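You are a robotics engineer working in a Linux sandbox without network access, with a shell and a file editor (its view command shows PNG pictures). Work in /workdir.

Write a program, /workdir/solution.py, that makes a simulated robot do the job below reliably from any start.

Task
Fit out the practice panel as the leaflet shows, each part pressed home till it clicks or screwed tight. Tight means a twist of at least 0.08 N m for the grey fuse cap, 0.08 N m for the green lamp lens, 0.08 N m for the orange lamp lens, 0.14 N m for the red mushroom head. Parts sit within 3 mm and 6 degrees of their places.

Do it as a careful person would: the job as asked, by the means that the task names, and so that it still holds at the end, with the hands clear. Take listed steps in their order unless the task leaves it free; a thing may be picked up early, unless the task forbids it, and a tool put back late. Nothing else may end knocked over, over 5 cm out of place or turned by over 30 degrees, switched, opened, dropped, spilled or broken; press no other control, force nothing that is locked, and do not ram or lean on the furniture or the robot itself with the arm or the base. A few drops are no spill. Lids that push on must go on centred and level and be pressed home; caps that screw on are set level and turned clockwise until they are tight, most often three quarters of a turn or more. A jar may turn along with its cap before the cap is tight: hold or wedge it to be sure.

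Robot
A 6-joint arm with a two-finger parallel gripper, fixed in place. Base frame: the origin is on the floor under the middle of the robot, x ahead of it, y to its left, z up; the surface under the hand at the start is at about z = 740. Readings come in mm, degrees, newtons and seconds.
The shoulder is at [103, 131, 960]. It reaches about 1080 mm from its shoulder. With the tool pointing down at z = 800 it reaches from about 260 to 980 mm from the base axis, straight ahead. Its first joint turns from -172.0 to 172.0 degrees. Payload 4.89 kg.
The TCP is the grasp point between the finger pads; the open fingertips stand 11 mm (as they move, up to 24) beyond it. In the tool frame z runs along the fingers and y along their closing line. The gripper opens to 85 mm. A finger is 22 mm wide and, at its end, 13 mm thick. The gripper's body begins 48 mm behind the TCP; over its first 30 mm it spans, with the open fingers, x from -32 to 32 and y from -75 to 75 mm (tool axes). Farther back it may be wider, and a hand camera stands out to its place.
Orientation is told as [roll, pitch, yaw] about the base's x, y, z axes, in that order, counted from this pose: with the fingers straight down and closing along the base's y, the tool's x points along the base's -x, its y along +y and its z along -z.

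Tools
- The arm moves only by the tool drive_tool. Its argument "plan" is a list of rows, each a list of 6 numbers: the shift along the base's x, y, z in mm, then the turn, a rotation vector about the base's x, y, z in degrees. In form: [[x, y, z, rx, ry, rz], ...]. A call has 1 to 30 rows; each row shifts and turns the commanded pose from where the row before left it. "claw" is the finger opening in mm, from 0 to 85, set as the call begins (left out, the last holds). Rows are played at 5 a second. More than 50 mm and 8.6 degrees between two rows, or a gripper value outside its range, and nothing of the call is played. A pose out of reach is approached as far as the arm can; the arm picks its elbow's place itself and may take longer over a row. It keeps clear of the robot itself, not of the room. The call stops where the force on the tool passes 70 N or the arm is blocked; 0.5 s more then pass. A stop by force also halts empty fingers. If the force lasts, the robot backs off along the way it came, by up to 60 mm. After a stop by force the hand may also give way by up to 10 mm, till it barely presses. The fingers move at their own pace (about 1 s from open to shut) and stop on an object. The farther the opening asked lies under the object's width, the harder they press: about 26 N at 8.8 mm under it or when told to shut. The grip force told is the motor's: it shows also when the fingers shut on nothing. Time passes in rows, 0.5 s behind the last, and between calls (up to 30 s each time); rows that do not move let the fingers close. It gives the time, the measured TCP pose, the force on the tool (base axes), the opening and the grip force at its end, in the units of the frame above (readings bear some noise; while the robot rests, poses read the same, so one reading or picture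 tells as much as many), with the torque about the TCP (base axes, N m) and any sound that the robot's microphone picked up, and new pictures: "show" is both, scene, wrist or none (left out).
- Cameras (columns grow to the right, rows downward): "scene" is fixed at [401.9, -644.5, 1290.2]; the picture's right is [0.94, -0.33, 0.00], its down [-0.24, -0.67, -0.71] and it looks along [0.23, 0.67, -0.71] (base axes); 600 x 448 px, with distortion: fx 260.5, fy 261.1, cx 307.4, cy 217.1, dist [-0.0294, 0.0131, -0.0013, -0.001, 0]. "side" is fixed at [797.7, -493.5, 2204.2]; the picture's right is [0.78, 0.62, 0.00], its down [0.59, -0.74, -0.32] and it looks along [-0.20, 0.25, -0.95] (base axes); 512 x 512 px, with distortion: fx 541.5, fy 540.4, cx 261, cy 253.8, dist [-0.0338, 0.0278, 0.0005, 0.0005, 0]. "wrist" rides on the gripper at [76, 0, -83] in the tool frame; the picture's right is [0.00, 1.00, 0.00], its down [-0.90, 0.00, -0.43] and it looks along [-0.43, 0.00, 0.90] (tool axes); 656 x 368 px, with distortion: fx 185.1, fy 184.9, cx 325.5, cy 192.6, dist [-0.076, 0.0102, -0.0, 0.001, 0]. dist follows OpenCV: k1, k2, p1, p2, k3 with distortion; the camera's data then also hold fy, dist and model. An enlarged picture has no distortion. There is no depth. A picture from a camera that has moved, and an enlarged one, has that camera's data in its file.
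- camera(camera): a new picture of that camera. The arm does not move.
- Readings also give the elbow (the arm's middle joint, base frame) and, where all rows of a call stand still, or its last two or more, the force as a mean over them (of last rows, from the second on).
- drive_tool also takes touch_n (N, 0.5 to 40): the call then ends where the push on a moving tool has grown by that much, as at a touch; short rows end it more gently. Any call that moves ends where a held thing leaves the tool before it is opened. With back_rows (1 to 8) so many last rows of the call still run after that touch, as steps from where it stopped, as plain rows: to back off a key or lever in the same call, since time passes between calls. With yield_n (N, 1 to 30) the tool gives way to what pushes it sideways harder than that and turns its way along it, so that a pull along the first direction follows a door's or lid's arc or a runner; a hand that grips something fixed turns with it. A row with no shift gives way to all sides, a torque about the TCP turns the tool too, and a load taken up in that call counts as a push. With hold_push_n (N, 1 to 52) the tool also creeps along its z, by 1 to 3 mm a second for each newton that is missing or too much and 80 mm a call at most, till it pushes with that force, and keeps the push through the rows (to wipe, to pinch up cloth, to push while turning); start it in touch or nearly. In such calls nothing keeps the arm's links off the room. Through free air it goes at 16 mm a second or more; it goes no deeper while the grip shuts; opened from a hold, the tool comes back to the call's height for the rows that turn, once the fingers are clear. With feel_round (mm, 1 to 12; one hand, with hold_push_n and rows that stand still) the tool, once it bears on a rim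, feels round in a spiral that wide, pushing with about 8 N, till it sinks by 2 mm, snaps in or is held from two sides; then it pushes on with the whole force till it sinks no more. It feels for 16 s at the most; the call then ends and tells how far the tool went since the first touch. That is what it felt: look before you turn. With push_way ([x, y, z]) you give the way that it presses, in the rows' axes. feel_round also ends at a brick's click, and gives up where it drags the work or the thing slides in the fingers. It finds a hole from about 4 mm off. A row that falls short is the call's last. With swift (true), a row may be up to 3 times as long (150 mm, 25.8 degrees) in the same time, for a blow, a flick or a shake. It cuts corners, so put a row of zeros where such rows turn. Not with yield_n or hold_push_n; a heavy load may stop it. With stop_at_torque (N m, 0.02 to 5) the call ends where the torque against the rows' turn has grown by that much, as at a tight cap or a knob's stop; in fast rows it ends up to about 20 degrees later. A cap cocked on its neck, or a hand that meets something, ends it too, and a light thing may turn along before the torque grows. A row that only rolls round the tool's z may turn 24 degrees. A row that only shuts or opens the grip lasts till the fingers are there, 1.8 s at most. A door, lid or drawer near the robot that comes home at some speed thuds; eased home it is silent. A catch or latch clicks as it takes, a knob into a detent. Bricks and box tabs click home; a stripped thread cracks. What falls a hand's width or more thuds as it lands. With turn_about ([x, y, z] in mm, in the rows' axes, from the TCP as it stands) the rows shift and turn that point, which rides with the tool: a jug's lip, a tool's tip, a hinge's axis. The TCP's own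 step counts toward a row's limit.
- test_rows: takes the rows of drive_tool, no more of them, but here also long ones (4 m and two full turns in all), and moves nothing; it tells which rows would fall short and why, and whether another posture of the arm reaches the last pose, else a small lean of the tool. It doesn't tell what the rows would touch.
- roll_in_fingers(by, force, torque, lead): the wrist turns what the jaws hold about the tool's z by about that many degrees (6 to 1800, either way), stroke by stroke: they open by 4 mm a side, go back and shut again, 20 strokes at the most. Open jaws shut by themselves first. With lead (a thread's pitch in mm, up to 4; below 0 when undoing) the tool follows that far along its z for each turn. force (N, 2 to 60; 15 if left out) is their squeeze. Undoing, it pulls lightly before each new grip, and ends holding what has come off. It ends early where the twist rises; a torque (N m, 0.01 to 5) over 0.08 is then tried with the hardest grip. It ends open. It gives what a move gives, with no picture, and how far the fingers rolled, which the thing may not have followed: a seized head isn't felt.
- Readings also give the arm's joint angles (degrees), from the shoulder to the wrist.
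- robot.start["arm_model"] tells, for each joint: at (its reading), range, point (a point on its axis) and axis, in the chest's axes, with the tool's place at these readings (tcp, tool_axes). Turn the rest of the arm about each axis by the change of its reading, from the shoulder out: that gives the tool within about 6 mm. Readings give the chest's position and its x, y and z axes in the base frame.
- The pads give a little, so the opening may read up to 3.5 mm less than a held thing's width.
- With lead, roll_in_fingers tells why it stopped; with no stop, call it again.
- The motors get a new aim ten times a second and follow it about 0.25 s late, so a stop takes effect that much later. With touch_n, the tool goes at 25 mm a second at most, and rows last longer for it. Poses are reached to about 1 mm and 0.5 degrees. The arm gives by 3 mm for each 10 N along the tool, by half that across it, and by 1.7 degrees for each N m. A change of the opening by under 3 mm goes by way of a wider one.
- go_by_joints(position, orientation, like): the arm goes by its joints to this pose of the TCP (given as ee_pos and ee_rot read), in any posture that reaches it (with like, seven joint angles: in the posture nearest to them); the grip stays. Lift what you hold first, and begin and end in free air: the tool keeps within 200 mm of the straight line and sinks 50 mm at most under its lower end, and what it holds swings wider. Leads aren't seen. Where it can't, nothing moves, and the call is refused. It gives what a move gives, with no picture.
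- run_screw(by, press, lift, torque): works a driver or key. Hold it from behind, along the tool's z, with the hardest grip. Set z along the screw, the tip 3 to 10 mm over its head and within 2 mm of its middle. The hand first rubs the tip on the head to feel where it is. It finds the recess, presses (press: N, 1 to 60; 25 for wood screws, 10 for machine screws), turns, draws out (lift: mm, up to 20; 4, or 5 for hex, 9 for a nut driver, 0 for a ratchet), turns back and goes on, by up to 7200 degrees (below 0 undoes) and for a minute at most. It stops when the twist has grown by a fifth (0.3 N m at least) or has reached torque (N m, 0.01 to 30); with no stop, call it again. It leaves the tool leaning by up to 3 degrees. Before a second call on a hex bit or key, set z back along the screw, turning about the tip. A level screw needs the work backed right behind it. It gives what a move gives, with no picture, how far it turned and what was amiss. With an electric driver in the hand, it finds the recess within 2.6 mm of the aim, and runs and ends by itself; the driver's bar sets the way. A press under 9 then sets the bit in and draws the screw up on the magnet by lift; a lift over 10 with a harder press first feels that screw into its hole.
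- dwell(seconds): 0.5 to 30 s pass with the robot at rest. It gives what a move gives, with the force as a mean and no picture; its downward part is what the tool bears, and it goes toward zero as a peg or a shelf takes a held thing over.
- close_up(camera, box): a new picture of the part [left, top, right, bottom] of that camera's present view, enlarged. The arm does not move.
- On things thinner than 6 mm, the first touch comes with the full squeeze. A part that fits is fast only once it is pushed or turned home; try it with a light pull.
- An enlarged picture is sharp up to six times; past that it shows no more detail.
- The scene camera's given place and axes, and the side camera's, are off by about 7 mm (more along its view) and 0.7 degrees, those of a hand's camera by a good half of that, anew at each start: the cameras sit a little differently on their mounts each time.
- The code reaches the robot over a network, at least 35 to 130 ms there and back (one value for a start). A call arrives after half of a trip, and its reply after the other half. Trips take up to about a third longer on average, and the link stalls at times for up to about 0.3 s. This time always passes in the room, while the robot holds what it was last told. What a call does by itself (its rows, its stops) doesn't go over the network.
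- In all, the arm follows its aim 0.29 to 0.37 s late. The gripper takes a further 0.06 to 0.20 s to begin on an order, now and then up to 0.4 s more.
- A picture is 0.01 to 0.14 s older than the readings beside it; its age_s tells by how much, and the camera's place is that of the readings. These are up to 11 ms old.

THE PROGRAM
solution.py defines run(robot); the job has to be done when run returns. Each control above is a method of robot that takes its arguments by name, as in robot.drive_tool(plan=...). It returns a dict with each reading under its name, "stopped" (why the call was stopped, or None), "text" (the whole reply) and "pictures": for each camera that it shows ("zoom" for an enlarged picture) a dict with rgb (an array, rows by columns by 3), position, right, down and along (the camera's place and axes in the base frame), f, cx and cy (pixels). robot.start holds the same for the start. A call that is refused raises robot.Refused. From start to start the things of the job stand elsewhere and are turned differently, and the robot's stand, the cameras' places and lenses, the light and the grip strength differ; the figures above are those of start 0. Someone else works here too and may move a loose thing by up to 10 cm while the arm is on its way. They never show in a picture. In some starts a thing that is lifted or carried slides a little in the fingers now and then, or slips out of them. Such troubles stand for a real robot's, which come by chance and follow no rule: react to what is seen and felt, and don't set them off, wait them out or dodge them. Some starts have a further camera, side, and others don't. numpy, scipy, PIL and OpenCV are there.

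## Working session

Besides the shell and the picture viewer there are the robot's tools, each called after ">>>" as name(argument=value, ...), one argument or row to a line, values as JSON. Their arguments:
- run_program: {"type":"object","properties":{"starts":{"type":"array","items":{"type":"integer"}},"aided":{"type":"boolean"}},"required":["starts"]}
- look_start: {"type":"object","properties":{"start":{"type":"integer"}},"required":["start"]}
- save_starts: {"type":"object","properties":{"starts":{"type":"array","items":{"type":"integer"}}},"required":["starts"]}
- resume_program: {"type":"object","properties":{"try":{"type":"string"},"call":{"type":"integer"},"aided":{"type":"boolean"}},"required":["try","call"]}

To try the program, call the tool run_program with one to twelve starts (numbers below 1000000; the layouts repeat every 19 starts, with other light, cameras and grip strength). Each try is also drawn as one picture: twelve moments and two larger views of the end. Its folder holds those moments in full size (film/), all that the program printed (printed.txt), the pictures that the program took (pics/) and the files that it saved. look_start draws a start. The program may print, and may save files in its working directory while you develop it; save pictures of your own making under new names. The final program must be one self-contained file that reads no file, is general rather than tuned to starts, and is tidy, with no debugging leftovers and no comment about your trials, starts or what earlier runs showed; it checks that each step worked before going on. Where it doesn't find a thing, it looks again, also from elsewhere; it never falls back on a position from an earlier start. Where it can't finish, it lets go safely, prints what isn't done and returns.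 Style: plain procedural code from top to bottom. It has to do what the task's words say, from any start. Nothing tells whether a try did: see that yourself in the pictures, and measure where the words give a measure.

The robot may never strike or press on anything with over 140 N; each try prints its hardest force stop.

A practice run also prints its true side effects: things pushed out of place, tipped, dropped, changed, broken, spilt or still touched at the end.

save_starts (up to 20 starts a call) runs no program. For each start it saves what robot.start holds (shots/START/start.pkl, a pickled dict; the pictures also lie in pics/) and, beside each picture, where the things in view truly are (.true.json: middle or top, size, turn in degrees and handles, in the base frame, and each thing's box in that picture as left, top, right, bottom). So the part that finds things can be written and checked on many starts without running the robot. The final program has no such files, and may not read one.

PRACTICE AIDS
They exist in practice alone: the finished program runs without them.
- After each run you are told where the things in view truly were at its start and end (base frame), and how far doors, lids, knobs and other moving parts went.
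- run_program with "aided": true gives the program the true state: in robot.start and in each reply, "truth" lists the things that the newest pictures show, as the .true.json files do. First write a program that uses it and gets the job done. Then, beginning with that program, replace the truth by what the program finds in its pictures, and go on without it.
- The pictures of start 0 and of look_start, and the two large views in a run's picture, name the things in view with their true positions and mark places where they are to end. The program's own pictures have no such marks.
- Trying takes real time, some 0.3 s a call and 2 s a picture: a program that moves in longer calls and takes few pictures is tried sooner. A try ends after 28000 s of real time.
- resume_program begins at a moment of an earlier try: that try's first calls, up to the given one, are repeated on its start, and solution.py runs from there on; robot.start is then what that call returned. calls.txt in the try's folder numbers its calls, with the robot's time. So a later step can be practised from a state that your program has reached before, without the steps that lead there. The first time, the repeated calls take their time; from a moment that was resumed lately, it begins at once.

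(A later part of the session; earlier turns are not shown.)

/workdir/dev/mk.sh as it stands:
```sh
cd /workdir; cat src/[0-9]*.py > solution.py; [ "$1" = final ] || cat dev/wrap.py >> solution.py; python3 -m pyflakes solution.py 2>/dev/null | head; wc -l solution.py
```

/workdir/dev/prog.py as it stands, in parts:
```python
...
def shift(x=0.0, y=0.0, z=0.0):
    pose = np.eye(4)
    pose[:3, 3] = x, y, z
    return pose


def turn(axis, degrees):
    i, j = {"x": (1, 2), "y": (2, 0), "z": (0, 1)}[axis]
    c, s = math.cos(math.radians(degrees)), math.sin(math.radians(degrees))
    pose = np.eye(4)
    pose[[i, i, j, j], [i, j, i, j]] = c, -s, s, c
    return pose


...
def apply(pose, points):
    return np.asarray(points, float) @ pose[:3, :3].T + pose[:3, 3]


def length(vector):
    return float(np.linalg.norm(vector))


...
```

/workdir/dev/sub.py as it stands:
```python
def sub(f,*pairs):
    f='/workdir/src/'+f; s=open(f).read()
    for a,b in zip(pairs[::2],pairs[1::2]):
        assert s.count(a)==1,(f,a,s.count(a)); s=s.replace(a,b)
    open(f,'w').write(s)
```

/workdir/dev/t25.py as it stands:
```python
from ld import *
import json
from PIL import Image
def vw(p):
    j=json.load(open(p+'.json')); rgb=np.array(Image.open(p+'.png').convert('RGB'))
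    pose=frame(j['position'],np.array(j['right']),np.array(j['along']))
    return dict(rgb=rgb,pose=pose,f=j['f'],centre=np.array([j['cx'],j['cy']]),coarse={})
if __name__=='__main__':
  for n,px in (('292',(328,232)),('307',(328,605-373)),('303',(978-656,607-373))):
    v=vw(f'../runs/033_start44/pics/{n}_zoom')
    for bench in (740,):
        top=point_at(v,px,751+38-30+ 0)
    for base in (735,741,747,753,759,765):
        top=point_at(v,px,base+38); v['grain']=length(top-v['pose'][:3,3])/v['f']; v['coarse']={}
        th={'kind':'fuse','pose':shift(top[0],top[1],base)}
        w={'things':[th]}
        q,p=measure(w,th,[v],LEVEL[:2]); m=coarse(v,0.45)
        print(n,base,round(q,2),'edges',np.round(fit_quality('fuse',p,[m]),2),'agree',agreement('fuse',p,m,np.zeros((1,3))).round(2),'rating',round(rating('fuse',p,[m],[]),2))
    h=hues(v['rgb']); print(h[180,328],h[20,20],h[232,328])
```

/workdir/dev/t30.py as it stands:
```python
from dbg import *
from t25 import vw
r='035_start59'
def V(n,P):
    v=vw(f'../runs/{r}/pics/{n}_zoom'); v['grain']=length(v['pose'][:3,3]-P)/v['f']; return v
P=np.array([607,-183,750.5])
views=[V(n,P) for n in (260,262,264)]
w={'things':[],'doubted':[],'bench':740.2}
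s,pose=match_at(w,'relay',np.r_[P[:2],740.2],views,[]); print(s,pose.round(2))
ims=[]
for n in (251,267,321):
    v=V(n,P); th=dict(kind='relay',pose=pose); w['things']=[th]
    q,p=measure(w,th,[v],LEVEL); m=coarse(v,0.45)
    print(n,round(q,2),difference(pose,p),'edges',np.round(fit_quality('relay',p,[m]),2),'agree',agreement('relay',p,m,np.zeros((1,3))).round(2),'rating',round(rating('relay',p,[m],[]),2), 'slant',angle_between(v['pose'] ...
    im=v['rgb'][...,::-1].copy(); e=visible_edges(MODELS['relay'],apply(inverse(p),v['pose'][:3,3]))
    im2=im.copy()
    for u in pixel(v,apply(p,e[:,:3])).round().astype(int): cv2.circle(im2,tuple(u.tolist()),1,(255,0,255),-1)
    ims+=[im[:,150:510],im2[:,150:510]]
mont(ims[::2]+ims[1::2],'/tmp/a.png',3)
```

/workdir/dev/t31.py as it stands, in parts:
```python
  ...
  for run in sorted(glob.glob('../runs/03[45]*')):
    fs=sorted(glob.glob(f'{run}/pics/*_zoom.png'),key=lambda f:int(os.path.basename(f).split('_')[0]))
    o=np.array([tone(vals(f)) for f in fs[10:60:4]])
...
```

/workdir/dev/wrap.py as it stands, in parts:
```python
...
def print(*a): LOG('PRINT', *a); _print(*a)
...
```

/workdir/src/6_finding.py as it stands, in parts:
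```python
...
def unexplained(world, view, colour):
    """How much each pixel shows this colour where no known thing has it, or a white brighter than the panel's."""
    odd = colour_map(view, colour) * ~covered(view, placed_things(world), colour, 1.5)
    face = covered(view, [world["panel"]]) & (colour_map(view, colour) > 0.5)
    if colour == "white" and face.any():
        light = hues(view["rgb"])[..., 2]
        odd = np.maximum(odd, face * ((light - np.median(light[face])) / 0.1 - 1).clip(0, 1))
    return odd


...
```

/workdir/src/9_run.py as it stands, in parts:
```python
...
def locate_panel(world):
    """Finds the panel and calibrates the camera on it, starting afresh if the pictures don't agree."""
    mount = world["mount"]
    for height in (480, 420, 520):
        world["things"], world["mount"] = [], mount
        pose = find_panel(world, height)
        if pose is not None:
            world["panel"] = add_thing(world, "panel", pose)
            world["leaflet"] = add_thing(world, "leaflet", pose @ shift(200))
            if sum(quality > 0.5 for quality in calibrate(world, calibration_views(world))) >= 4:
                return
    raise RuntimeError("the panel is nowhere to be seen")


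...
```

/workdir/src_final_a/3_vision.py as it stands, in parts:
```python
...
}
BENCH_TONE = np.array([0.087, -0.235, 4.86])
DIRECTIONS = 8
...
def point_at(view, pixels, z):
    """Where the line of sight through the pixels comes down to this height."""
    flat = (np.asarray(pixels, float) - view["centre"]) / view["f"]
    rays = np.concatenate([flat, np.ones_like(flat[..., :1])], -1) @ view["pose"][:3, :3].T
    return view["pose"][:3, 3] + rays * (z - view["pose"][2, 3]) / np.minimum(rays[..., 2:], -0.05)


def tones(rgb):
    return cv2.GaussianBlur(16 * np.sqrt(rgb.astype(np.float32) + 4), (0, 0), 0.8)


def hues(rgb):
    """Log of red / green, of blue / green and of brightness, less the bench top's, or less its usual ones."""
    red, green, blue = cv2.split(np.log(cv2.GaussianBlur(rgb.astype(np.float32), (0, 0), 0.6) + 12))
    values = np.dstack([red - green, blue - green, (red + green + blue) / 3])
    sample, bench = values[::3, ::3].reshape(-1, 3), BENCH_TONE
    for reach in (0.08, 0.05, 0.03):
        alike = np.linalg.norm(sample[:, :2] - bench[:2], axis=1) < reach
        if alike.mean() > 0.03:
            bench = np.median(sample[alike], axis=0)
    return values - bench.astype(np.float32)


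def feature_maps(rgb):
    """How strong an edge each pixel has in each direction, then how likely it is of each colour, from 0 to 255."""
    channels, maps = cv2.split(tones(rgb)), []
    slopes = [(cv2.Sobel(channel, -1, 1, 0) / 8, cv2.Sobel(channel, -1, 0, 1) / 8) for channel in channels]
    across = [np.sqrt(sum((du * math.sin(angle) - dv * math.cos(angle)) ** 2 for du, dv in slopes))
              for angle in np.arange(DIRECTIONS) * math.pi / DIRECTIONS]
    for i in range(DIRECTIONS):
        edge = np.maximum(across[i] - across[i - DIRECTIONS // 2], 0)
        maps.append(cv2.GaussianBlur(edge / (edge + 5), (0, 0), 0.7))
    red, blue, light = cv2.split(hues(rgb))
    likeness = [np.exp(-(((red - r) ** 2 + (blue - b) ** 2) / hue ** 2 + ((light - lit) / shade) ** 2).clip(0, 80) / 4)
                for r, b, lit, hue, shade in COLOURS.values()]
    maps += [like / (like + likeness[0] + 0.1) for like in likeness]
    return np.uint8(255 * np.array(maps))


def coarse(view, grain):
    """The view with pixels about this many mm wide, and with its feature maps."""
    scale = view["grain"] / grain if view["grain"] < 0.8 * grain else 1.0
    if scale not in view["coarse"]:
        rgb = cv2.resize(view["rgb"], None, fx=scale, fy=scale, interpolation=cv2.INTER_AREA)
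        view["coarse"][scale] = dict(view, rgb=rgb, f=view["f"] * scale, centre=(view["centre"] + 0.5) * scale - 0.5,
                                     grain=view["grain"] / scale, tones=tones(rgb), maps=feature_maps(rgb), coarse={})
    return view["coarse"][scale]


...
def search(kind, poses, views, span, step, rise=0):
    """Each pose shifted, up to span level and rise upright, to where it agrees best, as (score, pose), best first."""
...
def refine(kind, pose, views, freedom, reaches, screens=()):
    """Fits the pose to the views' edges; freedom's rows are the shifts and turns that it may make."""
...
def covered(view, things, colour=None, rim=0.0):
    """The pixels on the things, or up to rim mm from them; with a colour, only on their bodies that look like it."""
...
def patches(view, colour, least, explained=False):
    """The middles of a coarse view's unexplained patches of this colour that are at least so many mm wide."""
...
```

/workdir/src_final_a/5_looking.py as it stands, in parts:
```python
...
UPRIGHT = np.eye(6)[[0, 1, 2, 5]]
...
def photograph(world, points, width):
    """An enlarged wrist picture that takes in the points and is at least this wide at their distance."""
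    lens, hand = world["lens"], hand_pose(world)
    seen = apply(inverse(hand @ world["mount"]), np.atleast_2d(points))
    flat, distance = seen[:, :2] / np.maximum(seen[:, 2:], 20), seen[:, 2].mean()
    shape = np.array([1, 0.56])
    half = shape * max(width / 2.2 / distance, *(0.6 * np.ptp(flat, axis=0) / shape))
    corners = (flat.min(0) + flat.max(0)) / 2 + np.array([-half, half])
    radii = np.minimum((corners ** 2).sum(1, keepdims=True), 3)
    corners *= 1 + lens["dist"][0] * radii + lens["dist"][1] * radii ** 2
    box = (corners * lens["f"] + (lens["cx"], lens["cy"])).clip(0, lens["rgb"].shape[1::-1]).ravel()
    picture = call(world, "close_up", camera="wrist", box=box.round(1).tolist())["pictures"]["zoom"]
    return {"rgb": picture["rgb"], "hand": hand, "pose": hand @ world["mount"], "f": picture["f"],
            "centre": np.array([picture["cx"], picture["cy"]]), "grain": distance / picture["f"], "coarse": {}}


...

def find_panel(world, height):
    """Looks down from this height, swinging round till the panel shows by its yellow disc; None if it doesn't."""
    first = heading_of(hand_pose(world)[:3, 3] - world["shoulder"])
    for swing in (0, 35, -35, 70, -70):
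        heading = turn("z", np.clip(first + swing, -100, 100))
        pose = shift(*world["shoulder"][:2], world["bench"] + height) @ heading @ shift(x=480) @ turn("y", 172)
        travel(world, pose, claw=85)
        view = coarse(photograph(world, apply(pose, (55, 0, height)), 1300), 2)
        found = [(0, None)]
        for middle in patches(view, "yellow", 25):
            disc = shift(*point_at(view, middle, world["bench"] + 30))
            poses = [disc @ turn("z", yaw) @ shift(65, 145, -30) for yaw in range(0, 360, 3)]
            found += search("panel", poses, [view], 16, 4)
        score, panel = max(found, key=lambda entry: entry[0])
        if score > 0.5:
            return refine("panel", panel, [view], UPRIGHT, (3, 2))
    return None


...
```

View /tmp/b2.png

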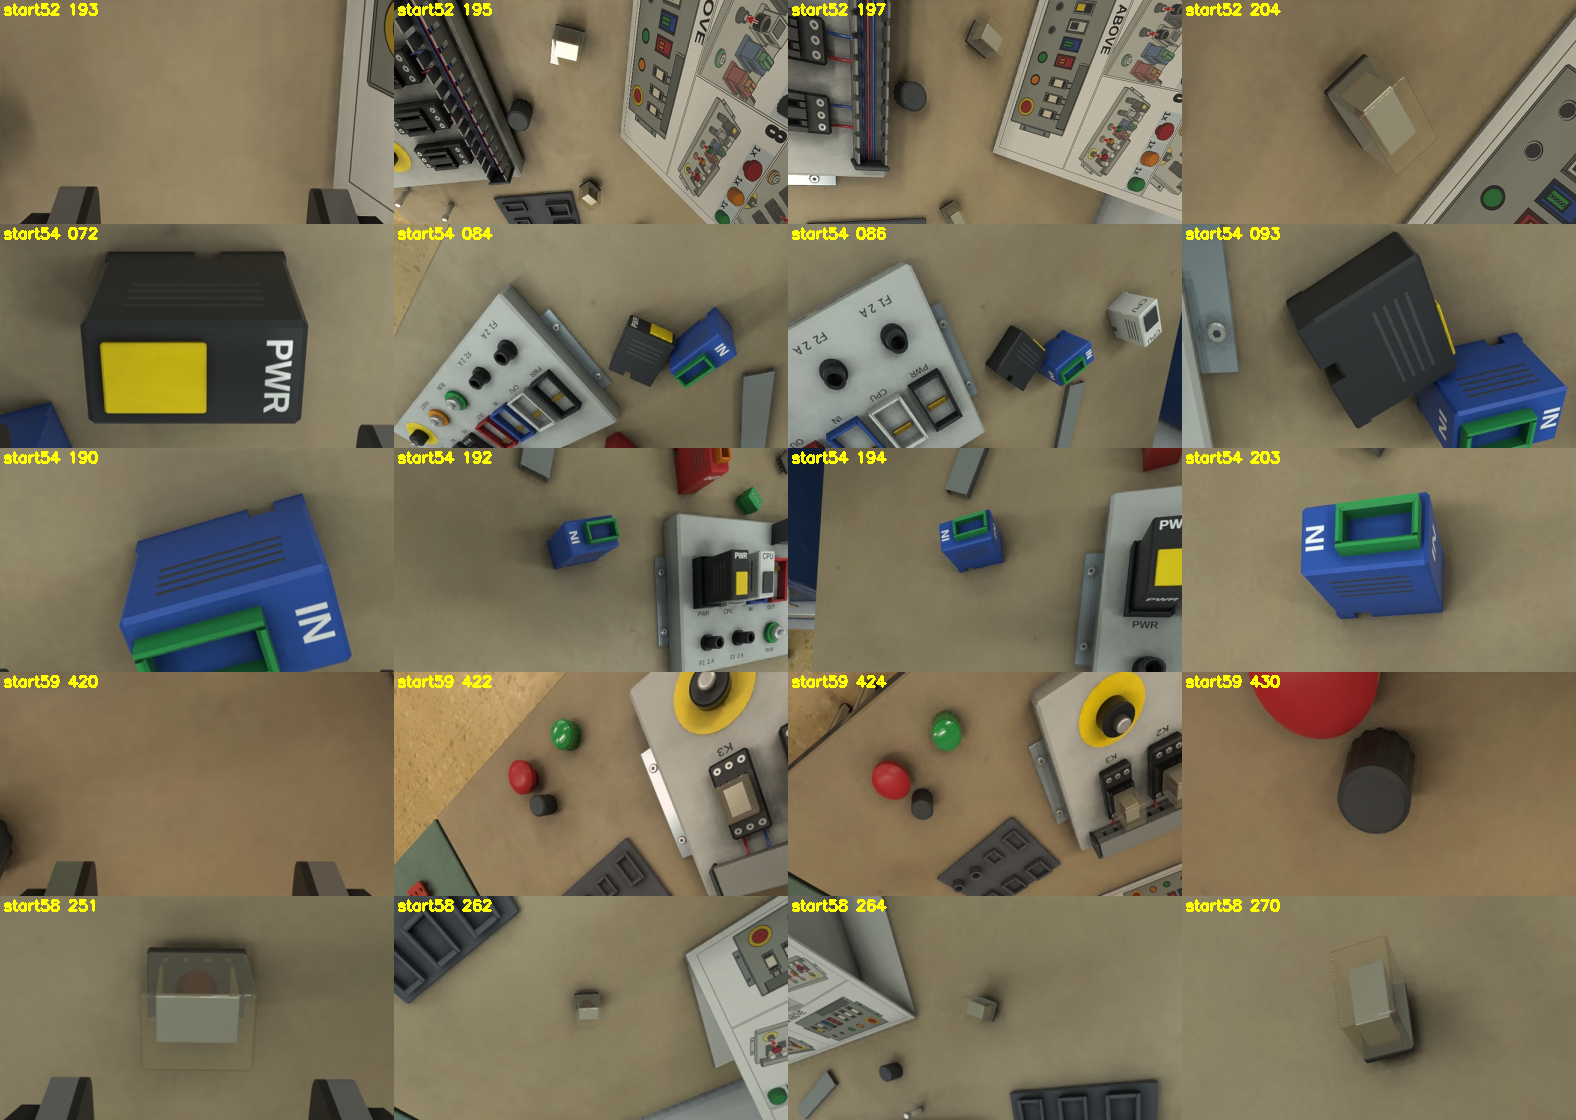

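```bash
cd /workdir; cp -r src src_final_b; python3 - <<'E'
import sys; sys.path.insert(0,'dev')
from sub import sub
sub('3_vision.py','''BENCH_TONE = np.array([0.087, -0.235, 4.86])''','''USUAL_BENCH_TINT = np.array([0.087, -0.235, 4.86])''',
'''def hues(rgb):
    """Log of red / green, of blue / green and of brightness, less the bench top's, or less its usual ones."""
    red, green, blue = cv2.split(np.log(cv2.GaussianBlur(rgb.astype(np.float32), (0, 0), 0.6) + 12))
    values = np.dstack([red - green, blue - green, (red + green + blue) / 3])
    sample, bench = values[::3, ::3].reshape(-1, 3), BENCH_TONE
''','''def tints(rgb):
    """Log of red / green, of blue / green and of brightness."""
    red, green, blue = cv2.split(np.log(cv2.GaussianBlur(rgb.astype(np.float32), (0, 0), 0.6) + 12))
    return np.dstack([red - green, blue - green, (red + green + blue) / 3])


def hues(rgb, bench):
    """The picture's tints less the bench top's: the nearest that it shows to the expected ones, or else those."""
    values = tints(rgb)
    sample = values[::3, ::3].reshape(-1, 3)
''','def feature_maps(rgb):','def feature_maps(rgb, bench):','cv2.split(hues(rgb))','cv2.split(hues(rgb, bench))',
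'''                                     grain=view["grain"] / scale, tones=tones(rgb), maps=feature_maps(rgb), coarse={})''',
'''                                     grain=view["grain"] / scale, tones=tones(rgb), coarse={},
                                     maps=feature_maps(rgb, view["bench tint"]))''')
sub('6_finding.py','hues(view["rgb"])[..., 2]','tints(view["rgb"])[..., 2]')
sub('5_looking.py','''            "centre": np.array([picture["cx"], picture["cy"]]), "grain": distance / picture["f"], "coarse": {}}''',
'''            "centre": np.array([picture["cx"], picture["cy"]]), "grain": distance / picture["f"],
            "bench tint": world["bench tint"], "coarse": {}}''',
'''def find_panel(world, height):''','''def tint_round(panel, view):
    """The bench top's tint in this light, from the strip that runs round the panel."""
    things = [{"kind": "panel", "pose": panel}]
    return np.median(tints(view["rgb"])[covered(view, things, rim=60) & ~covered(view, things, rim=15)], axis=0)


def find_panel(world, height):''','''        if score > 0.5:
            return refine("panel", panel, [view], UPRIGHT, (3, 2))''','''        if score > 0.5:
            world["bench tint"] = tint_round(panel, view)
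            return refine("panel", panel, [view], UPRIGHT, (3, 2))''')
sub('9_run.py','''        world["things"], world["mount"] = [], mount
''','''        world["things"], world["mount"], world["bench tint"] = [], mount, USUAL_BENCH_TINT
''')
E
cd dev; sed -i "s/coarse={})/coarse={},**{'bench tint':USUAL_BENCH_TINT})/" t25.py; cat > t32.py <<'E'
from ld import *
from t25 import vw
import os
np.set_printoptions(precision=2,suppress=True,linewidth=200)
def tone(values,bench):
    sample = values[::3, ::3].reshape(-1, 3); sh=0
    for reach in (0.08, 0.05, 0.03):
        alike = np.linalg.norm(sample[:, :2] - bench[:2], axis=1) < reach
        if alike.mean() > 0.03:
            bench = np.median(sample[alike], axis=0);sh=alike.mean()
    return np.r_[bench,sh]
def cast(rgb,c): return (rgb*np.exp([c[0]+c[2],c[2],c[1]+c[2]])).clip(0,255).astype(np.uint8)
def first(f,c):
    v=vw(f[:-4]); v['rgb']=cast(v['rgb'],c); v['grain']=(v['pose'][2,3]-740)/v['f']; view=coarse(v,2); found=[(0,None)]
    for middle in patches(view, "yellow", 25):
        disc = shift(*point_at(view, middle, 770))
        found += search("panel", [disc @ turn("z", yaw) @ shift(65, 145, -30) for yaw in range(0, 360, 3)], [view], 16, 4)
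    s,p=max(found,key=lambda e:e[0]); return s,p,view
for run in sorted(glob.glob('../runs/03[2345]*'))[int(sys.argv[1])::2]:
    fs=sorted(glob.glob(f'{run}/pics/*_zoom.png'),key=lambda f:int(os.path.basename(f).split('_')[0]))
    k=0
    while True:
        s,p,view=first(fs[k],(0,0,0))
        if s>.5 or k>2: break
        k+=1
    t=tint_round(p,view)
    o=np.array([tone(tints(cv2.imread(f)[...,::-1]),t) for f in fs[10:60:4]])
    out=[]
    for c in ((.08,-.08,0),(-.08,.08,0),(0,0,-.35)):
        s2,p2,v2=first(fs[k],c); out.append(f'{s2:.2f}/{length((p2-p)[:3,3]):.0f}' if p2 is not None else 'none')
    print(run[8:],k,round(s,2),'strip',t,'later',np.median(o[o[:,3]>0],0),out,flush=True)
E
export OMP_NUM_THREADS=1 OPENBLAS_NUM_THREADS=1; python3 t32.py 0 > /tmp/o0.txt 2>&1 & sleep 2; python3 t32.py 1 > /tmp/o1.txt 2>&1; wait; sort /tmp/o0.txt /tmp/o1.txt
```

```text
032_start36 0 0.67 strip [ 0.08 -0.19  4.92] later [ 0.08 -0.2   4.83  0.43] ['0.67/0', '0.57/1', '0.66/0']
032_start37 1 0.67 strip [ 0.07 -0.22  4.75] later [ 0.08 -0.23  4.81  0.52] ['0.66/0', '0.51/4', '0.65/0']
032_start38 0 0.67 strip [ 0.05 -0.22  4.88] later [ 0.06 -0.23  4.72  0.45] ['0.68/1', '0.66/3', '0.66/3']
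032_start39 0 0.67 strip [ 0.06 -0.22  4.9 ] later [ 0.07 -0.23  4.81  0.25] ['0.68/0', '0.46/3', '0.66/0']
032_start40 0 0.69 strip [ 0.1  -0.24  4.89] later [ 0.1  -0.24  4.78  0.52] ['0.23/1', '0.68/0', '0.68/0']
032_start41 1 0.64 strip [ 0.09 -0.26  4.88] later [ 0.09 -0.26  4.85  0.58] ['0.21/4', '0.49/0', '0.62/0']
033_start42 0 0.56 strip [ 0.02 -0.18  4.92] later [ 0.02 -0.19  4.87  0.5 ] ['0.57/0', '0.24/145', '0.54/0']
033_start44 1 0.69 strip [ 0.07 -0.23  4.91] later [ 0.08 -0.25  4.84  0.24] ['0.70/0', '0.49/0', '0.68/0']
033_start45 0 0.65 strip [ 0.08 -0.22  4.92] later [ 0.08 -0.23  4.75  0.54] ['0.65/0', '0.56/1', '0.62/0']
033_start46 0 0.59 strip [ 0.04 -0.2   4.92] later [ 0.05 -0.2   4.84  0.57] ['0.66/0', '0.45/0', '0.58/1']
033_start47 0 0.66 strip [ 0.08 -0.22  4.85] later [ 0.09 -0.22  4.89  0.57] ['0.66/0', '0.56/1', '0.64/0']
033_start49 0 0.62 strip [ 0.08 -0.25  4.87] later [ 0.09 -0.24  4.78  0.46] ['0.22/1', '0.46/2', '0.60/1']
034_start48 0 0.66 strip [ 0.05 -0.22  4.91] later [ 0.05 -0.23  4.82  0.46] ['0.66/0', '0.49/1', '0.65/0']
034_start50 0 0.67 strip [ 0.08 -0.23  4.94] later [ 0.09 -0.25  4.9   0.23] ['0.67/0', '0.46/0', '0.65/0']
034_start51 0 0.67 strip [ 0.1  -0.24  4.95] later [ 0.1  -0.25  4.92  0.3 ] ['0.19/2', '0.67/0', '0.67/0']
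034_start52 0 0.62 strip [ 0.11 -0.26  4.83] later [ 0.12 -0.27  4.79  0.44] ['0.18/3', '0.61/0', '0.61/1']
034_start53 0 0.67 strip [ 0.11 -0.26  4.9 ] later [ 0.11 -0.27  4.86  0.4 ] ['0.22/0', '0.59/0', '0.66/0']
034_start54 0 0.66 strip [ 0.06 -0.22  4.98] later [ 0.06 -0.23  4.84  0.46] ['0.66/0', '0.53/0', '0.64/0']
035_start55 0 0.65 strip [ 0.06 -0.22  4.85] later [ 0.06 -0.22  4.77  0.19] ['0.65/0', '0.46/0', '0.64/4']
035_start56 0 0.67 strip [ 0.13 -0.29  4.92] later [ 0.14 -0.29  4.87  0.24] ['0.21/0', '0.67/0', '0.66/0']
035_start57 0 0.65 strip [ 0.08 -0.22  4.74] later [ 0.09 -0.24  4.73  0.48] ['0.66/0', '0.44/0', '0.65/0']
035_start58 1 0.67 strip [ 0.06 -0.22  4.86] later [ 0.07 -0.23  4.8   0.51] ['0.67/0', '0.49/1', '0.66/0']
035_start59 0 0.66 strip [ 0.16 -0.29  4.83] later [ 0.16 -0.3   4.82  0.46] ['0.18/0', '0.65/0', '0.64/1']
035_start60 0 0.66 strip [ 0.13 -0.28  4.72] later [ 0.14 -0.29  4.71  0.33] ['0.20/0', '0.65/0', '0.64/0']
```

```bash
cd /workdir; python3 - <<'E'
import sys; sys.path.insert(0,'dev')
from sub import sub
sub('5_looking.py','''def find_panel(world, height):
    """Looks down from this height, swinging round till the panel shows by its yellow disc; None if it doesn't."""''',
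'''def panel_by_disc(world, view):
    """The best (score, pose) of the panel round any yellow disc in a coarse view."""
    found = [(0, None)]
    for middle in patches(view, "yellow", 25):
        disc = shift(*point_at(view, middle, world["bench"] + 30))
        found += search("panel", [disc @ turn("z", yaw) @ shift(65, 145, -30) for yaw in range(0, 360, 3)], [view], 16, 4)
    return max(found, key=lambda entry: entry[0])


def find_panel(world, height):
    """Looks down from this height, swinging round till the panel shows, and notes the bench's tint; or gives None."""''',
'''        view = coarse(photograph(world, apply(pose, (55, 0, height)), 1300), 2)
        found = [(0, None)]
        for middle in patches(view, "yellow", 25):
            disc = shift(*point_at(view, middle, world["bench"] + 30))
            poses = [disc @ turn("z", yaw) @ shift(65, 145, -30) for yaw in range(0, 360, 3)]
            found += search("panel", poses, [view], 16, 4)
        score, panel = max(found, key=lambda entry: entry[0])
        if score > 0.5:
            world["bench tint"] = tint_round(panel, view)
            return refine("panel", panel, [view], UPRIGHT, (3, 2))''',
'''        view = photograph(world, apply(pose, (55, 0, height)), 1300)
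        score, panel = panel_by_disc(world, coarse(view, 2))
        if panel is not None:
            view["bench tint"], view["coarse"] = tint_round(panel, view), {}
            score, panel = panel_by_disc(world, coarse(view, 2))
        if score > 0.5:
            world["bench tint"] = tint_round(panel, view)
            return refine("panel", panel, [coarse(view, 2)], UPRIGHT, (3, 2))''',
'''        found += search("panel", [disc @ turn("z", yaw) @ shift(65, 145, -30) for yaw in range(0, 360, 3)], [view], 16, 4)
''','''        poses = [disc @ turn("z", yaw) @ shift(65, 145, -30) for yaw in range(0, 360, 3)]
        found += search("panel", poses, [view], 16, 4)
''')
E
cd dev; python3 - <<'E'
s=open('t32.py').read()
a=s.index('def first'); b=s.index('for run in')
s=s[:a]+'''def first(f,c):
    v=vw(f[:-4]); v['rgb']=cast(v['rgb'],c); v['grain']=(v['pose'][2,3]-740)/v['f']; w={'bench':740}
    s,p=panel_by_disc(w,coarse(v,2))
    if p is not None:
        v['bench tint'],v['coarse']=tint_round(p,v),{}
        s,p=panel_by_disc(w,coarse(v,2))
    return s,p,v
'''+s[b:].replace('((.08,-.08,0),(-.08,.08,0),(0,0,-.35))','((.08,-.08,0),(-.08,.08,0),(.14,-.14,0),(.08,.08,-.3),(-.08,-.08,.15))').replace("k+=1","k+=1; print('   no panel',run[8:],round(s,2))")
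open('t32.py','w').write(s)
E
export OMP_NUM_THREADS=1 OPENBLAS_NUM_THREADS=1; python3 t32.py 0 > /tmp/o0.txt 2>&1 & sleep 2; python3 t32.py 1 > /tmp/o1.txt 2>&1; wait; sort /tmp/o0.txt /tmp/o1.txt
```

```text
   no panel 032_start37 0.38
   no panel 032_start41 0.33
   no panel 033_start44 0.3
   no panel 035_start58 0.4
032_start36 0 0.67 strip [ 0.08 -0.19  4.92] later [ 0.08 -0.2   4.83  0.43] ['0.67/0', '0.67/0', '0.67/0', '0.66/0', '0.67/1']
032_start37 1 0.67 strip [ 0.07 -0.22  4.75] later [ 0.08 -0.23  4.81  0.52] ['0.66/0', '0.67/0', '0.66/0', '0.66/0', '0.67/0']
032_start38 0 0.67 strip [ 0.05 -0.22  4.88] later [ 0.06 -0.23  4.72  0.45] ['0.67/0', '0.67/0', '0.67/0', '0.66/4', '0.68/0']
032_start39 0 0.67 strip [ 0.06 -0.22  4.9 ] later [ 0.07 -0.23  4.81  0.25] ['0.67/0', '0.67/0', '0.67/0', '0.66/0', '0.68/0']
032_start40 0 0.69 strip [ 0.1  -0.24  4.89] later [ 0.1  -0.24  4.78  0.52] ['0.69/0', '0.69/0', '0.69/0', '0.68/0', '0.69/0']
032_start41 1 0.64 strip [ 0.09 -0.26  4.88] later [ 0.09 -0.26  4.85  0.58] ['0.63/0', '0.63/0', '0.63/0', '0.63/4', '0.64/0']
033_start42 0 0.57 strip [ 0.02 -0.18  4.92] later [ 0.02 -0.19  4.87  0.5 ] ['0.57/0', '0.15/4', '0.57/0', '0.56/0', '0.57/0']
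033_start44 1 0.69 strip [ 0.07 -0.23  4.91] later [ 0.08 -0.25  4.84  0.24] ['0.69/0', '0.69/0', '0.69/0', '0.69/0', '0.70/0']
033_start45 0 0.65 strip [ 0.08 -0.22  4.92] later [ 0.08 -0.23  4.75  0.54] ['0.65/0', '0.65/0', '0.64/0', '0.63/0', '0.65/0']
033_start46 0 0.67 strip [ 0.04 -0.2   4.92] later [ 0.05 -0.2   4.84  0.57] ['0.66/0', '0.67/0', '0.66/0', '0.66/0', '0.67/0']
033_start47 0 0.66 strip [ 0.08 -0.22  4.85] later [ 0.09 -0.22  4.89  0.57] ['0.65/0', '0.65/0', '0.65/0', '0.65/0', '0.66/0']
033_start49 0 0.62 strip [ 0.08 -0.25  4.87] later [ 0.09 -0.24  4.78  0.46] ['0.62/0', '0.62/0', '0.61/0', '0.60/1', '0.62/0']
034_start48 0 0.66 strip [ 0.05 -0.22  4.91] later [ 0.05 -0.23  4.82  0.46] ['0.66/0', '0.66/0', '0.65/0', '0.65/0', '0.66/0']
034_start50 0 0.67 strip [ 0.08 -0.23  4.94] later [ 0.09 -0.25  4.9   0.23] ['0.67/0', '0.67/0', '0.67/0', '0.66/0', '0.67/0']
034_start51 0 0.67 strip [ 0.1  -0.24  4.95] later [ 0.1  -0.25  4.92  0.3 ] ['0.68/0', '0.68/0', '0.68/0', '0.67/0', '0.68/0']
034_start52 0 0.62 strip [ 0.11 -0.26  4.83] later [ 0.12 -0.27  4.79  0.44] ['0.61/0', '0.62/0', '0.61/0', '0.61/0', '0.62/0']
034_start53 0 0.67 strip [ 0.11 -0.26  4.9 ] later [ 0.11 -0.27  4.86  0.4 ] ['0.67/0', '0.67/0', '0.67/0', '0.66/0', '0.67/0']
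034_start54 0 0.66 strip [ 0.06 -0.22  4.98] later [ 0.06 -0.23  4.84  0.46] ['0.65/0', '0.66/0', '0.65/0', '0.65/0', '0.66/0']
035_start55 0 0.65 strip [ 0.06 -0.22  4.85] later [ 0.06 -0.22  4.77  0.19] ['0.65/0', '0.65/4', '0.65/0', '0.64/4', '0.66/0']
035_start56 0 0.67 strip [ 0.13 -0.29  4.92] later [ 0.14 -0.29  4.87  0.24] ['0.67/0', '0.67/0', '0.67/0', '0.66/0', '0.67/0']
035_start57 0 0.65 strip [ 0.08 -0.22  4.74] later [ 0.09 -0.24  4.73  0.48] ['0.65/0', '0.65/0', '0.65/0', '0.65/0', '0.65/0']
035_start58 1 0.67 strip [ 0.06 -0.22  4.86] later [ 0.07 -0.23  4.8   0.51] ['0.67/0', '0.67/0', '0.67/0', '0.66/0', '0.68/0']
035_start59 0 0.65 strip [ 0.16 -0.29  4.83] later [ 0.16 -0.3   4.82  0.46] ['0.65/0', '0.65/0', '0.65/0', '0.65/0', '0.66/0']
035_start60 0 0.66 strip [ 0.13 -0.28  4.72] later [ 0.14 -0.29  4.71  0.33] ['0.66/0', '0.66/0', '0.66/0', '0.65/0', '0.66/0']
```

```bash
cd /workdir/dev; sed -i "s/v\['grain'\]=length(v\['pose'\]\[:3,3\]-P)\/v\['f'\]; return v/v['grain']=length(v['pose'][:3,3]-P)\/v['f']; v['bench tint']=np.array([.16,-.29,4.83]); return v/" t30.py; python3 t30.py | tail -3; cd ..; sh dev/mk.sh final; awk 'length>120{print FILENAME": "FNR}' solution.py; python3 -c "import solution; print('ok')"; diff dev/final_b.py solution.py; cp solution.py dev/final_c.py; grep -n "coarse\": {}\|coarse={}" solution.py; python3 - <<'E'
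import ast,builtins
t=ast.parse(open('/workdir/solution.py').read())
used={n.id for n in ast.walk(t) if isinstance(n,ast.Name) and isinstance(n.ctx,ast.Load)}
defs={n.id for n in ast.walk(t) if isinstance(n,ast.Name) and isinstance(n.ctx,ast.Store)}|{n.name for n in ast.walk(t) if isinstance(n,ast.FunctionDef)}|{a.arg for a in ast.walk(t) if isinstance(a,ast.arg)}|{(a.asname or a.name) for a in ast.walk(t) if isinstance(a,ast.alias)}|{h.name for h in ast.walk(t) if isinstance(h,ast.ExceptHandler)}
print('undefined',used-defs-set(dir(builtins)))
top={n.name for n in t.body if isinstance(n,ast.FunctionDef)}|{x.id for n in t.body if isinstance(n,ast.Assign) for g in n.targets for x in ast.walk(g) if isinstance(x,ast.Name)}
print('unused',top-used)
E
```

```text
251 0.62 [-8.58 -4.26  0.    0.    0.    1.15] edges [0.66] agree [[0.48 0.53]] rating 0.58 slant 55.318318815783286
267 0.61 [-8.42 -4.39  0.    0.    0.    1.19] edges [0.64] agree [[0.49 0.54]] rating 0.58 slant 55.615351876171665
321 0.63 [-8.72 -3.21  0.    0.    0.    0.7 ] edges [0.65] agree [[0.48 0.56]] rating 0.6 slant 49.46403567233286
1799 solution.py
ok
339c339
< BENCH_TONE = np.array([0.087, -0.235, 4.86])
---
> USUAL_BENCH_TINT = np.array([0.087, -0.235, 4.86])
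364,365c364,365
< def hues(rgb):
<     """Log of red / green, of blue / green and of brightness, less the bench top's, or less its usual ones."""
---
> def tints(rgb):
>     """Log of red / green, of blue / green and of brightness."""
367,368c367,373
<     values = np.dstack([red - green, blue - green, (red + green + blue) / 3])
<     sample, bench = values[::3, ::3].reshape(-1, 3), BENCH_TONE
---
>     return np.dstack([red - green, blue - green, (red + green + blue) / 3])
> 
> 
> def hues(rgb, bench):
>     """The picture's tints less the bench top's: the nearest that it shows to the expected ones, or else those."""
>     values = tints(rgb)
>     sample = values[::3, ::3].reshape(-1, 3)
376c381
< def feature_maps(rgb):
---
> def feature_maps(rgb, bench):
385c390
<     red, blue, light = cv2.split(hues(rgb))
---
>     red, blue, light = cv2.split(hues(rgb, bench))
398c403,404
<                                      grain=view["grain"] / scale, tones=tones(rgb), maps=feature_maps(rgb), coarse={})
---
>                                      grain=view["grain"] / scale, tones=tones(rgb), coarse={},
>                                      maps=feature_maps(rgb, view["bench tint"]))
835c841,842
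<             "centre": np.array([picture["cx"], picture["cy"]]), "grain": distance / picture["f"], "coarse": {}}
---
>             "centre": np.array([picture["cx"], picture["cy"]]), "grain": distance / picture["f"],
>             "bench tint": world["bench tint"], "coarse": {}}
882a890,905
> def tint_round(panel, view):
>     """The bench top's tint in this light, from the strip that runs round the panel."""
>     things = [{"kind": "panel", "pose": panel}]
>     return np.median(tints(view["rgb"])[covered(view, things, rim=60) & ~covered(view, things, rim=15)], axis=0)
> 
> 
> def panel_by_disc(world, view):
>     """The best (score, pose) of the panel round any yellow disc in a coarse view."""
>     found = [(0, None)]
>     for middle in patches(view, "yellow", 25):
>         disc = shift(*point_at(view, middle, world["bench"] + 30))
>         poses = [disc @ turn("z", yaw) @ shift(65, 145, -30) for yaw in range(0, 360, 3)]
>         found += search("panel", poses, [view], 16, 4)
>     return max(found, key=lambda entry: entry[0])
> 
> 
884c907
<     """Looks down from this height, swinging round till the panel shows by its yellow disc; None if it doesn't."""
---
>     """Looks down from this height, swinging round till the panel shows, and notes the bench's tint; or gives None."""
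890,896c913,917
<         view = coarse(photograph(world, apply(pose, (55, 0, height)), 1300), 2)
<         found = [(0, None)]
<         for middle in patches(view, "yellow", 25):
<             disc = shift(*point_at(view, middle, world["bench"] + 30))
<             poses = [disc @ turn("z", yaw) @ shift(65, 145, -30) for yaw in range(0, 360, 3)]
<             found += search("panel", poses, [view], 16, 4)
<         score, panel = max(found, key=lambda entry: entry[0])
---
>         view = photograph(world, apply(pose, (55, 0, height)), 1300)
>         score, panel = panel_by_disc(world, coarse(view, 2))
>         if panel is not None:
>             view["bench tint"], view["coarse"] = tint_round(panel, view), {}
>             score, panel = panel_by_disc(world, coarse(view, 2))
898c919,920
<             return refine("panel", panel, [view], UPRIGHT, (3, 2))
---
>             world["bench tint"] = tint_round(panel, view)
>             return refine("panel", panel, [coarse(view, 2)], UPRIGHT, (3, 2))
1131c1153
<         light = hues(view["rgb"])[..., 2]
---
>         light = tints(view["rgb"])[..., 2]
1660c1682
<         world["things"], world["mount"] = [], mount
---
>         world["things"], world["mount"], world["bench tint"] = [], mount, USUAL_BENCH_TINT
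403:                                     grain=view["grain"] / scale, tones=tones(rgb), coarse={},
842:            "bench tint": world["bench tint"], "coarse": {}}
964:        view.update(pose=view["hand"] @ world["mount"], coarse={})
undefined set()
unused {'run'}
```

>>> run_program(
  starts=[61,62,63,64,65,66],
)

```text
start 61: the program ran to its end; ended at 1442 s after 501 calls; force stops 0; side effects: none; picture: runs/036_start61/film.png
truly, at the start (base frame, mm): white fuse middle [539.0, -435.0, 759.0], turned -140.0 degrees; white fuse middle [476.0, -258.0, 759.0], turned -82.0 degrees; black power module middle [701.0, 257.0, 769.0], turned -163.0 degrees; white processor module middle [644.0, 55.0, 769.0], turned -92.0 degrees; blue input module middle [718.0, 150.0, 772.0], turned -113.0 degrees; red output module middle [618.0, 328.0, 772.0], turned -31.0 degrees; green terminal block middle [714.0, -79.0, 752.0], turned -164.0 degrees; orange terminal block middle [750.0, -353.0, 752.0], turned 179.0 degrees; clear relay middle [401.0, -213.0, 760.0], turned -137.0 degrees; clear relay middle [700.0, 46.0, 760.0], turned 175.0 degrees; clear relay middle [690.0, -436.0, 754.0], turned 20.0 degrees; grey fuse cap middle [699.0, -160.0, 754.0], turned 2.0 degrees; grey fuse cap middle [441.0, -340.0, 754.0], turned -20.0 degrees; green lamp lens middle [376.0, -55.0, 751.0], turned -150.0 degrees; orange lamp lens middle [388.0, -417.0, 751.0], turned -88.0 degrees; red mushroom head middle [792.0, -258.0, 754.0], turned 156.0 degrees
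truly, at the end (base frame, mm): white fuse middle [448.0, 124.0, 789.0], turned -80.0 degrees; white fuse middle [448.0, 190.0, 789.0], turned -22.0 degrees; black power module middle [528.0, 195.0, 799.0], turned -90.0 degrees; white processor module middle [528.0, 145.0, 799.0], turned -90.0 degrees; blue input module middle [528.0, 95.0, 802.0], turned -90.0 degrees; red output module middle [528.0, 45.0, 802.0], turned -90.0 degrees; green terminal block middle [520.0, 95.0, 838.0], turned 90.0 degrees; orange terminal block middle [520.0, 45.0, 838.0], turned 90.0 degrees; clear relay middle [533.0, -70.0, 806.0], turned -90.0 degrees; clear relay middle [533.0, -20.0, 806.0], turned 90.0 degrees; clear relay middle [533.0, -120.0, 806.0], turned -90.0 degrees; grey fuse cap middle [448.0, 190.0, 799.0], turned 120.0 degrees; grey fuse cap middle [448.0, 125.0, 799.0], turned 128.0 degrees; green lamp lens middle [448.0, 45.0, 790.0], turned 68.0 degrees; orange lamp lens middle [448.0, -25.0, 790.0], turned 37.0 degrees; red mushroom head middle [448.0, -115.0, 804.0], turned -126.0 degrees
relay: it isn't where it was seen
duct cover: it isn't home
All parts are fitted.

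start 62: the program ran to its end; ended at 1303 s after 456 calls; force stops 0; side effects: none; picture: runs/036_start62/film.png
truly, at the start (base frame, mm): white fuse middle [516.0, -173.0, 759.0], turned -95.0 degrees; white fuse middle [810.0, -94.0, 759.0], turned 146.0 degrees; black power module middle [756.0, 478.0, 769.0], turned -141.0 degrees; white processor module middle [749.0, 304.0, 769.0], turned -115.0 degrees; blue input module middle [908.0, 428.0, 772.0], turned -111.0 degrees; red output module middle [570.0, 409.0, 772.0], turned 119.0 degrees; green terminal block middle [889.0, -330.0, 752.0], turned 140.0 degrees; orange terminal block middle [728.0, 8.0, 752.0], turned 97.0 degrees; clear relay middle [807.0, -239.0, 760.0], turned 175.0 degrees; clear relay middle [583.0, -174.0, 760.0], turned -35.0 degrees; clear relay middle [520.0, -268.0, 760.0], turned 13.0 degrees; grey fuse cap middle [791.0, 20.0, 754.0], turned 166.0 degrees; grey fuse cap middle [474.0, -62.0, 754.0], turned -91.0 degrees; green lamp lens middle [505.0, -217.0, 751.0], turned 16.0 degrees; orange lamp lens middle [817.0, -365.0, 751.0], turned 155.0 degrees; red mushroom head middle [584.0, -285.0, 754.0], turned 82.0 degrees
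truly, at the end (base frame, mm): white fuse middle [548.0, 240.0, 789.0], turned -65.0 degrees; white fuse middle [548.0, 175.0, 789.0], turned 161.0 degrees; black power module middle [628.0, 245.0, 799.0], turned -90.0 degrees; white processor module middle [628.0, 195.0, 799.0], turned -90.0 degrees; blue input module middle [628.0, 145.0, 802.0], turned -90.0 degrees; red output module middle [628.0, 95.0, 802.0], turned -90.0 degrees; green terminal block middle [620.0, 145.0, 838.0], turned 90.0 degrees; orange terminal block middle [620.0, 95.0, 838.0], turned -90.0 degrees; clear relay middle [633.0, -70.0, 806.0], turned 90.0 degrees; clear relay middle [633.0, 30.0, 806.0], turned -90.0 degrees; clear relay middle [633.0, -20.0, 806.0], turned 90.0 degrees; grey fuse cap middle [548.0, 175.0, 799.0], turned -88.0 degrees; grey fuse cap middle [548.0, 240.0, 799.0], turned 24.0 degrees; green lamp lens middle [548.0, 95.0, 790.0], turned 120.0 degrees; orange lamp lens middle [548.0, 25.0, 790.0], turned -104.0 degrees; red mushroom head middle [548.0, -65.0, 804.0], turned -171.0 degrees
All parts are fitted.

start 63: the program ran to its end; ended at 1254 s after 418 calls; force stops 0; side effects: none; picture: runs/036_start63/film.png
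truly, at the start (base frame, mm): white fuse middle [585.0, -194.0, 765.0], turned -69.0 degrees; white fuse middle [415.0, -136.0, 759.0], turned 165.0 degrees; black power module middle [371.0, 237.0, 769.0], turned 36.0 degrees; white processor module middle [480.0, 638.0, 769.0], turned -143.0 degrees; blue input module middle [627.0, 404.0, 772.0], turned 83.0 degrees; red output module middle [441.0, 528.0, 772.0], turned 51.0 degrees; green terminal block middle [760.0, -114.0, 752.0], turned -133.0 degrees; orange terminal block middle [496.0, -336.0, 752.0], turned -151.0 degrees; clear relay middle [666.0, 33.0, 760.0], turned 36.0 degrees; clear relay middle [717.0, 59.0, 760.0], turned 64.0 degrees; clear relay middle [667.0, -29.0, 760.0], turned 76.0 degrees; grey fuse cap middle [424.0, -406.0, 754.0], turned -66.0 degrees; grey fuse cap middle [602.0, -404.0, 754.0], turned 31.0 degrees; green lamp lens middle [460.0, -200.0, 751.0], turned 4.0 degrees; orange lamp lens middle [384.0, -242.0, 751.0], turned -60.0 degrees; red mushroom head middle [741.0, -329.0, 754.0], turned 20.0 degrees
truly, at the end (base frame, mm): white fuse middle [448.0, 225.0, 789.0], turned -24.0 degrees; black power module middle [528.0, 295.0, 799.0], turned -90.0 degrees; white processor module middle [528.0, 245.0, 799.0], turned -90.0 degrees; blue input module middle [528.0, 195.0, 802.0], turned -90.0 degrees; red output module middle [528.0, 145.0, 802.0], turned -90.0 degrees; green terminal block middle [520.0, 195.0, 838.0], turned -90.0 degrees; orange terminal block middle [520.0, 145.0, 838.0], turned -90.0 degrees; clear relay middle [533.0, 80.0, 806.0], turned -90.0 degrees; clear relay middle [533.0, -21.0, 806.0], turned -90.0 degrees; clear relay middle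 [533.0, 30.0, 806.0], turned 90.0 degrees; grey fuse cap middle [448.0, 290.0, 799.0], turned 97.0 degrees; grey fuse cap middle [448.0, 225.0, 799.0], turned 177.0 degrees; green lamp lens middle [448.0, 145.0, 790.0], turned 104.0 degrees; orange lamp lens middle [448.0, 75.0, 790.0], turned 92.0 degrees; red mushroom head middle [448.0, -15.0, 804.0], turned 114.0 degrees; grey duct lid middle [596.0, 45.0, 796.0], turned 90.0 degrees
All parts are fitted.

start 64: the program ran to its end; ended at 1210 s after 440 calls; force stops 0; side effects: none; picture: runs/036_start64/film.png
truly, at the start (base frame, mm): white fuse middle [776.0, -154.0, 759.0], turned 95.0 degrees; white fuse middle [800.0, 10.0, 759.0], turned 26.0 degrees; black power module middle [586.0, 545.0, 769.0], turned 38.0 degrees; white processor module middle [840.0, 129.0, 769.0], turned -157.0 degrees; blue input module middle [939.0, 333.0, 772.0], turned 23.0 degrees; red output module middle [706.0, 505.0, 772.0], turned -7.0 degrees; green terminal block middle [523.0, 11.0, 752.0], turned 136.0 degrees; orange terminal block middle [595.0, -442.0, 752.0], turned -21.0 degrees; clear relay middle [798.0, 50.0, 760.0], turned 100.0 degrees; clear relay middle [693.0, -455.0, 760.0], turned 178.0 degrees; clear relay middle [840.0, -143.0, 760.0], turned -50.0 degrees; grey fuse cap middle [521.0, 88.0, 754.0], turned 178.0 degrees; grey fuse cap middle [620.0, -177.0, 754.0], turned -89.0 degrees; green lamp lens middle [844.0, -24.0, 751.0], turned 12.0 degrees; orange lamp lens middle [872.0, -242.0, 751.0], turned 178.0 degrees; red mushroom head middle [560.0, -294.0, 754.0], turned -100.0 degrees
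truly, at the end (base frame, mm): white fuse middle [599.0, 175.0, 789.0], turned 125.0 degrees; white fuse middle [598.0, 240.0, 789.0], turned 55.0 degrees; black power module middle [678.0, 245.0, 799.0], turned -90.0 degrees; white processor module middle [678.0, 195.0, 799.0], turned -90.0 degrees; blue input module middle [678.0, 145.0, 802.0], turned -90.0 degrees; red output module middle [678.0, 95.0, 802.0], turned -90.0 degrees; green terminal block middle [670.0, 145.0, 838.0], turned 90.0 degrees; orange terminal block middle [670.0, 95.0, 838.0], turned -90.0 degrees; clear relay middle [683.0, 30.0, 806.0], turned 90.0 degrees; clear relay middle [683.0, -70.0, 806.0], turned 90.0 degrees; clear relay middle [683.0, -20.0, 806.0], turned -90.0 degrees; grey fuse cap middle [598.0, 240.0, 799.0], turned -84.0 degrees; grey fuse cap middle [598.0, 175.0, 799.0], turned 63.0 degrees; green lamp lens middle [598.0, 95.0, 790.0], turned 84.0 degrees; orange lamp lens middle [598.0, 25.0, 790.0], turned -78.0 degrees; red mushroom head middle [598.0, -65.0, 804.0], turned 10.0 degrees
All parts are fitted.

start 65: the program ran to its end; ended at 1226 s after 426 calls; force stops 0; side effects: none; picture: runs/036_start65/film.png
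truly, at the start (base frame, mm): white fuse middle [717.0, -438.0, 759.0], turned 28.0 degrees; white fuse middle [505.0, -204.0, 759.0], turned 120.0 degrees; black power module middle [716.0, 426.0, 769.0], turned -168.0 degrees; white processor module middle [607.0, 319.0, 769.0], turned 73.0 degrees; blue input module middle [789.0, 163.0, 772.0], turned 30.0 degrees; red output module middle [528.0, 360.0, 772.0], turned 150.0 degrees; green terminal block middle [519.0, -353.0, 752.0], turned 41.0 degrees; orange terminal block middle [594.0, -340.0, 752.0], turned 49.0 degrees; clear relay middle [814.0, -163.0, 760.0], turned 30.0 degrees; clear relay middle [870.0, -294.0, 760.0], turned 147.0 degrees; clear relay middle [709.0, -322.0, 766.0], turned 146.0 degrees; grey fuse cap middle [809.0, -212.0, 754.0], turned 177.0 degrees; grey fuse cap middle [582.0, -394.0, 754.0], turned -38.0 degrees; green lamp lens middle [550.0, -476.0, 751.0], turned 26.0 degrees; orange lamp lens middle [546.0, -286.0, 751.0], turned 38.0 degrees; red mushroom head middle [482.0, -116.0, 754.0], turned 86.0 degrees
truly, at the end (base frame, mm): white fuse middle [548.0, 125.0, 789.0], turned 73.0 degrees; white fuse middle [548.0, 190.0, 789.0], turned -165.0 degrees; black power module middle [628.0, 195.0, 799.0], turned -90.0 degrees; white processor module middle [628.0, 145.0, 799.0], turned -90.0 degrees; blue input module middle [628.0, 95.0, 802.0], turned -90.0 degrees; red output module middle [628.0, 45.0, 802.0], turned -90.0 degrees; green terminal block middle [620.0, 95.0, 838.0], turned 90.0 degrees; orange terminal block middle [620.0, 45.0, 838.0], turned 90.0 degrees; clear relay middle [633.0, -20.0, 806.0], turned 90.0 degrees; clear relay middle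 [633.0, -120.0, 806.0], turned 90.0 degrees; clear relay middle [633.0, -70.0, 806.0], turned 90.0 degrees; grey fuse cap middle [548.0, 190.0, 799.0], turned -57.0 degrees; grey fuse cap middle [548.0, 125.0, 799.0], turned 95.0 degrees; green lamp lens middle [548.0, 45.0, 790.0], turned 138.0 degrees; orange lamp lens middle [548.0, -25.0, 790.0], turned 144.0 degrees; red mushroom head middle [548.0, -115.0, 804.0], turned 143.0 degrees
All parts are fitted.

start 66: the program ran to its end; ended at 1423 s after 482 calls; force stops 0; side effects: none; picture: runs/036_start66/film.png
truly, at the start (base frame, mm): white fuse middle [879.0, -225.0, 759.0], turned -80.0 degrees; white fuse middle [609.0, -233.0, 759.0], turned -110.0 degrees; black power module middle [873.0, 328.0, 769.0], turned -19.0 degrees; white processor module middle [846.0, 236.0, 769.0], turned -149.0 degrees; blue input module middle [691.0, 408.0, 772.0], turned 146.0 degrees; red output module middle [591.0, 247.0, 772.0], turned -167.0 degrees; green terminal block middle [553.0, -159.0, 752.0], turned 101.0 degrees; orange terminal block middle [656.0, -374.0, 752.0], turned 169.0 degrees; clear relay middle [614.0, -282.0, 760.0], turned 169.0 degrees; clear relay middle [917.0, -95.0, 760.0], turned 112.0 degrees; clear relay middle [1063.0, -367.0, 760.0], turned 12.0 degrees; grey fuse cap middle [954.0, -317.0, 754.0], turned 137.0 degrees; grey fuse cap middle [868.0, -480.0, 754.0], turned 113.0 degrees; green lamp lens middle [558.0, -25.0, 751.0], turned 180.0 degrees; orange lamp lens middle [660.0, -528.0, 751.0], turned -88.0 degrees; red mushroom head middle [781.0, -559.0, 754.0], turned -167.0 degrees
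truly, at the end (base frame, mm): white fuse middle [648.0, 76.0, 789.0], turned -50.0 degrees; white fuse middle [648.0, 140.0, 789.0], turned -25.0 degrees; black power module middle [728.0, 145.0, 799.0], turned -90.0 degrees; white processor module middle [728.0, 95.0, 799.0], turned -90.0 degrees; blue input module middle [728.0, 45.0, 802.0], turned -90.0 degrees; red output module middle [728.0, -5.0, 802.0], turned -90.0 degrees; green terminal block middle [720.0, 45.0, 838.0], turned 90.0 degrees; orange terminal block middle [720.0, -5.0, 838.0], turned 90.0 degrees; clear relay middle [734.0, -120.0, 806.0], turned 90.0 degrees; clear relay middle [733.0, -70.0, 806.0], turned 90.0 degrees; clear relay middle [733.0, -170.0, 806.0], turned -90.0 degrees; grey fuse cap middle [648.0, 140.0, 799.0], turned -138.0 degrees; grey fuse cap middle [648.0, 75.0, 799.0], turned -87.0 degrees; green lamp lens middle [648.0, -5.0, 790.0], turned -110.0 degrees; orange lamp lens middle [648.0, -75.0, 790.0], turned 26.0 degrees; red mushroom head middle [648.0, -165.0, 804.0], turned -65.0 degrees
relay: it lies otherwise than it seemed to
All parts are fitted.
```

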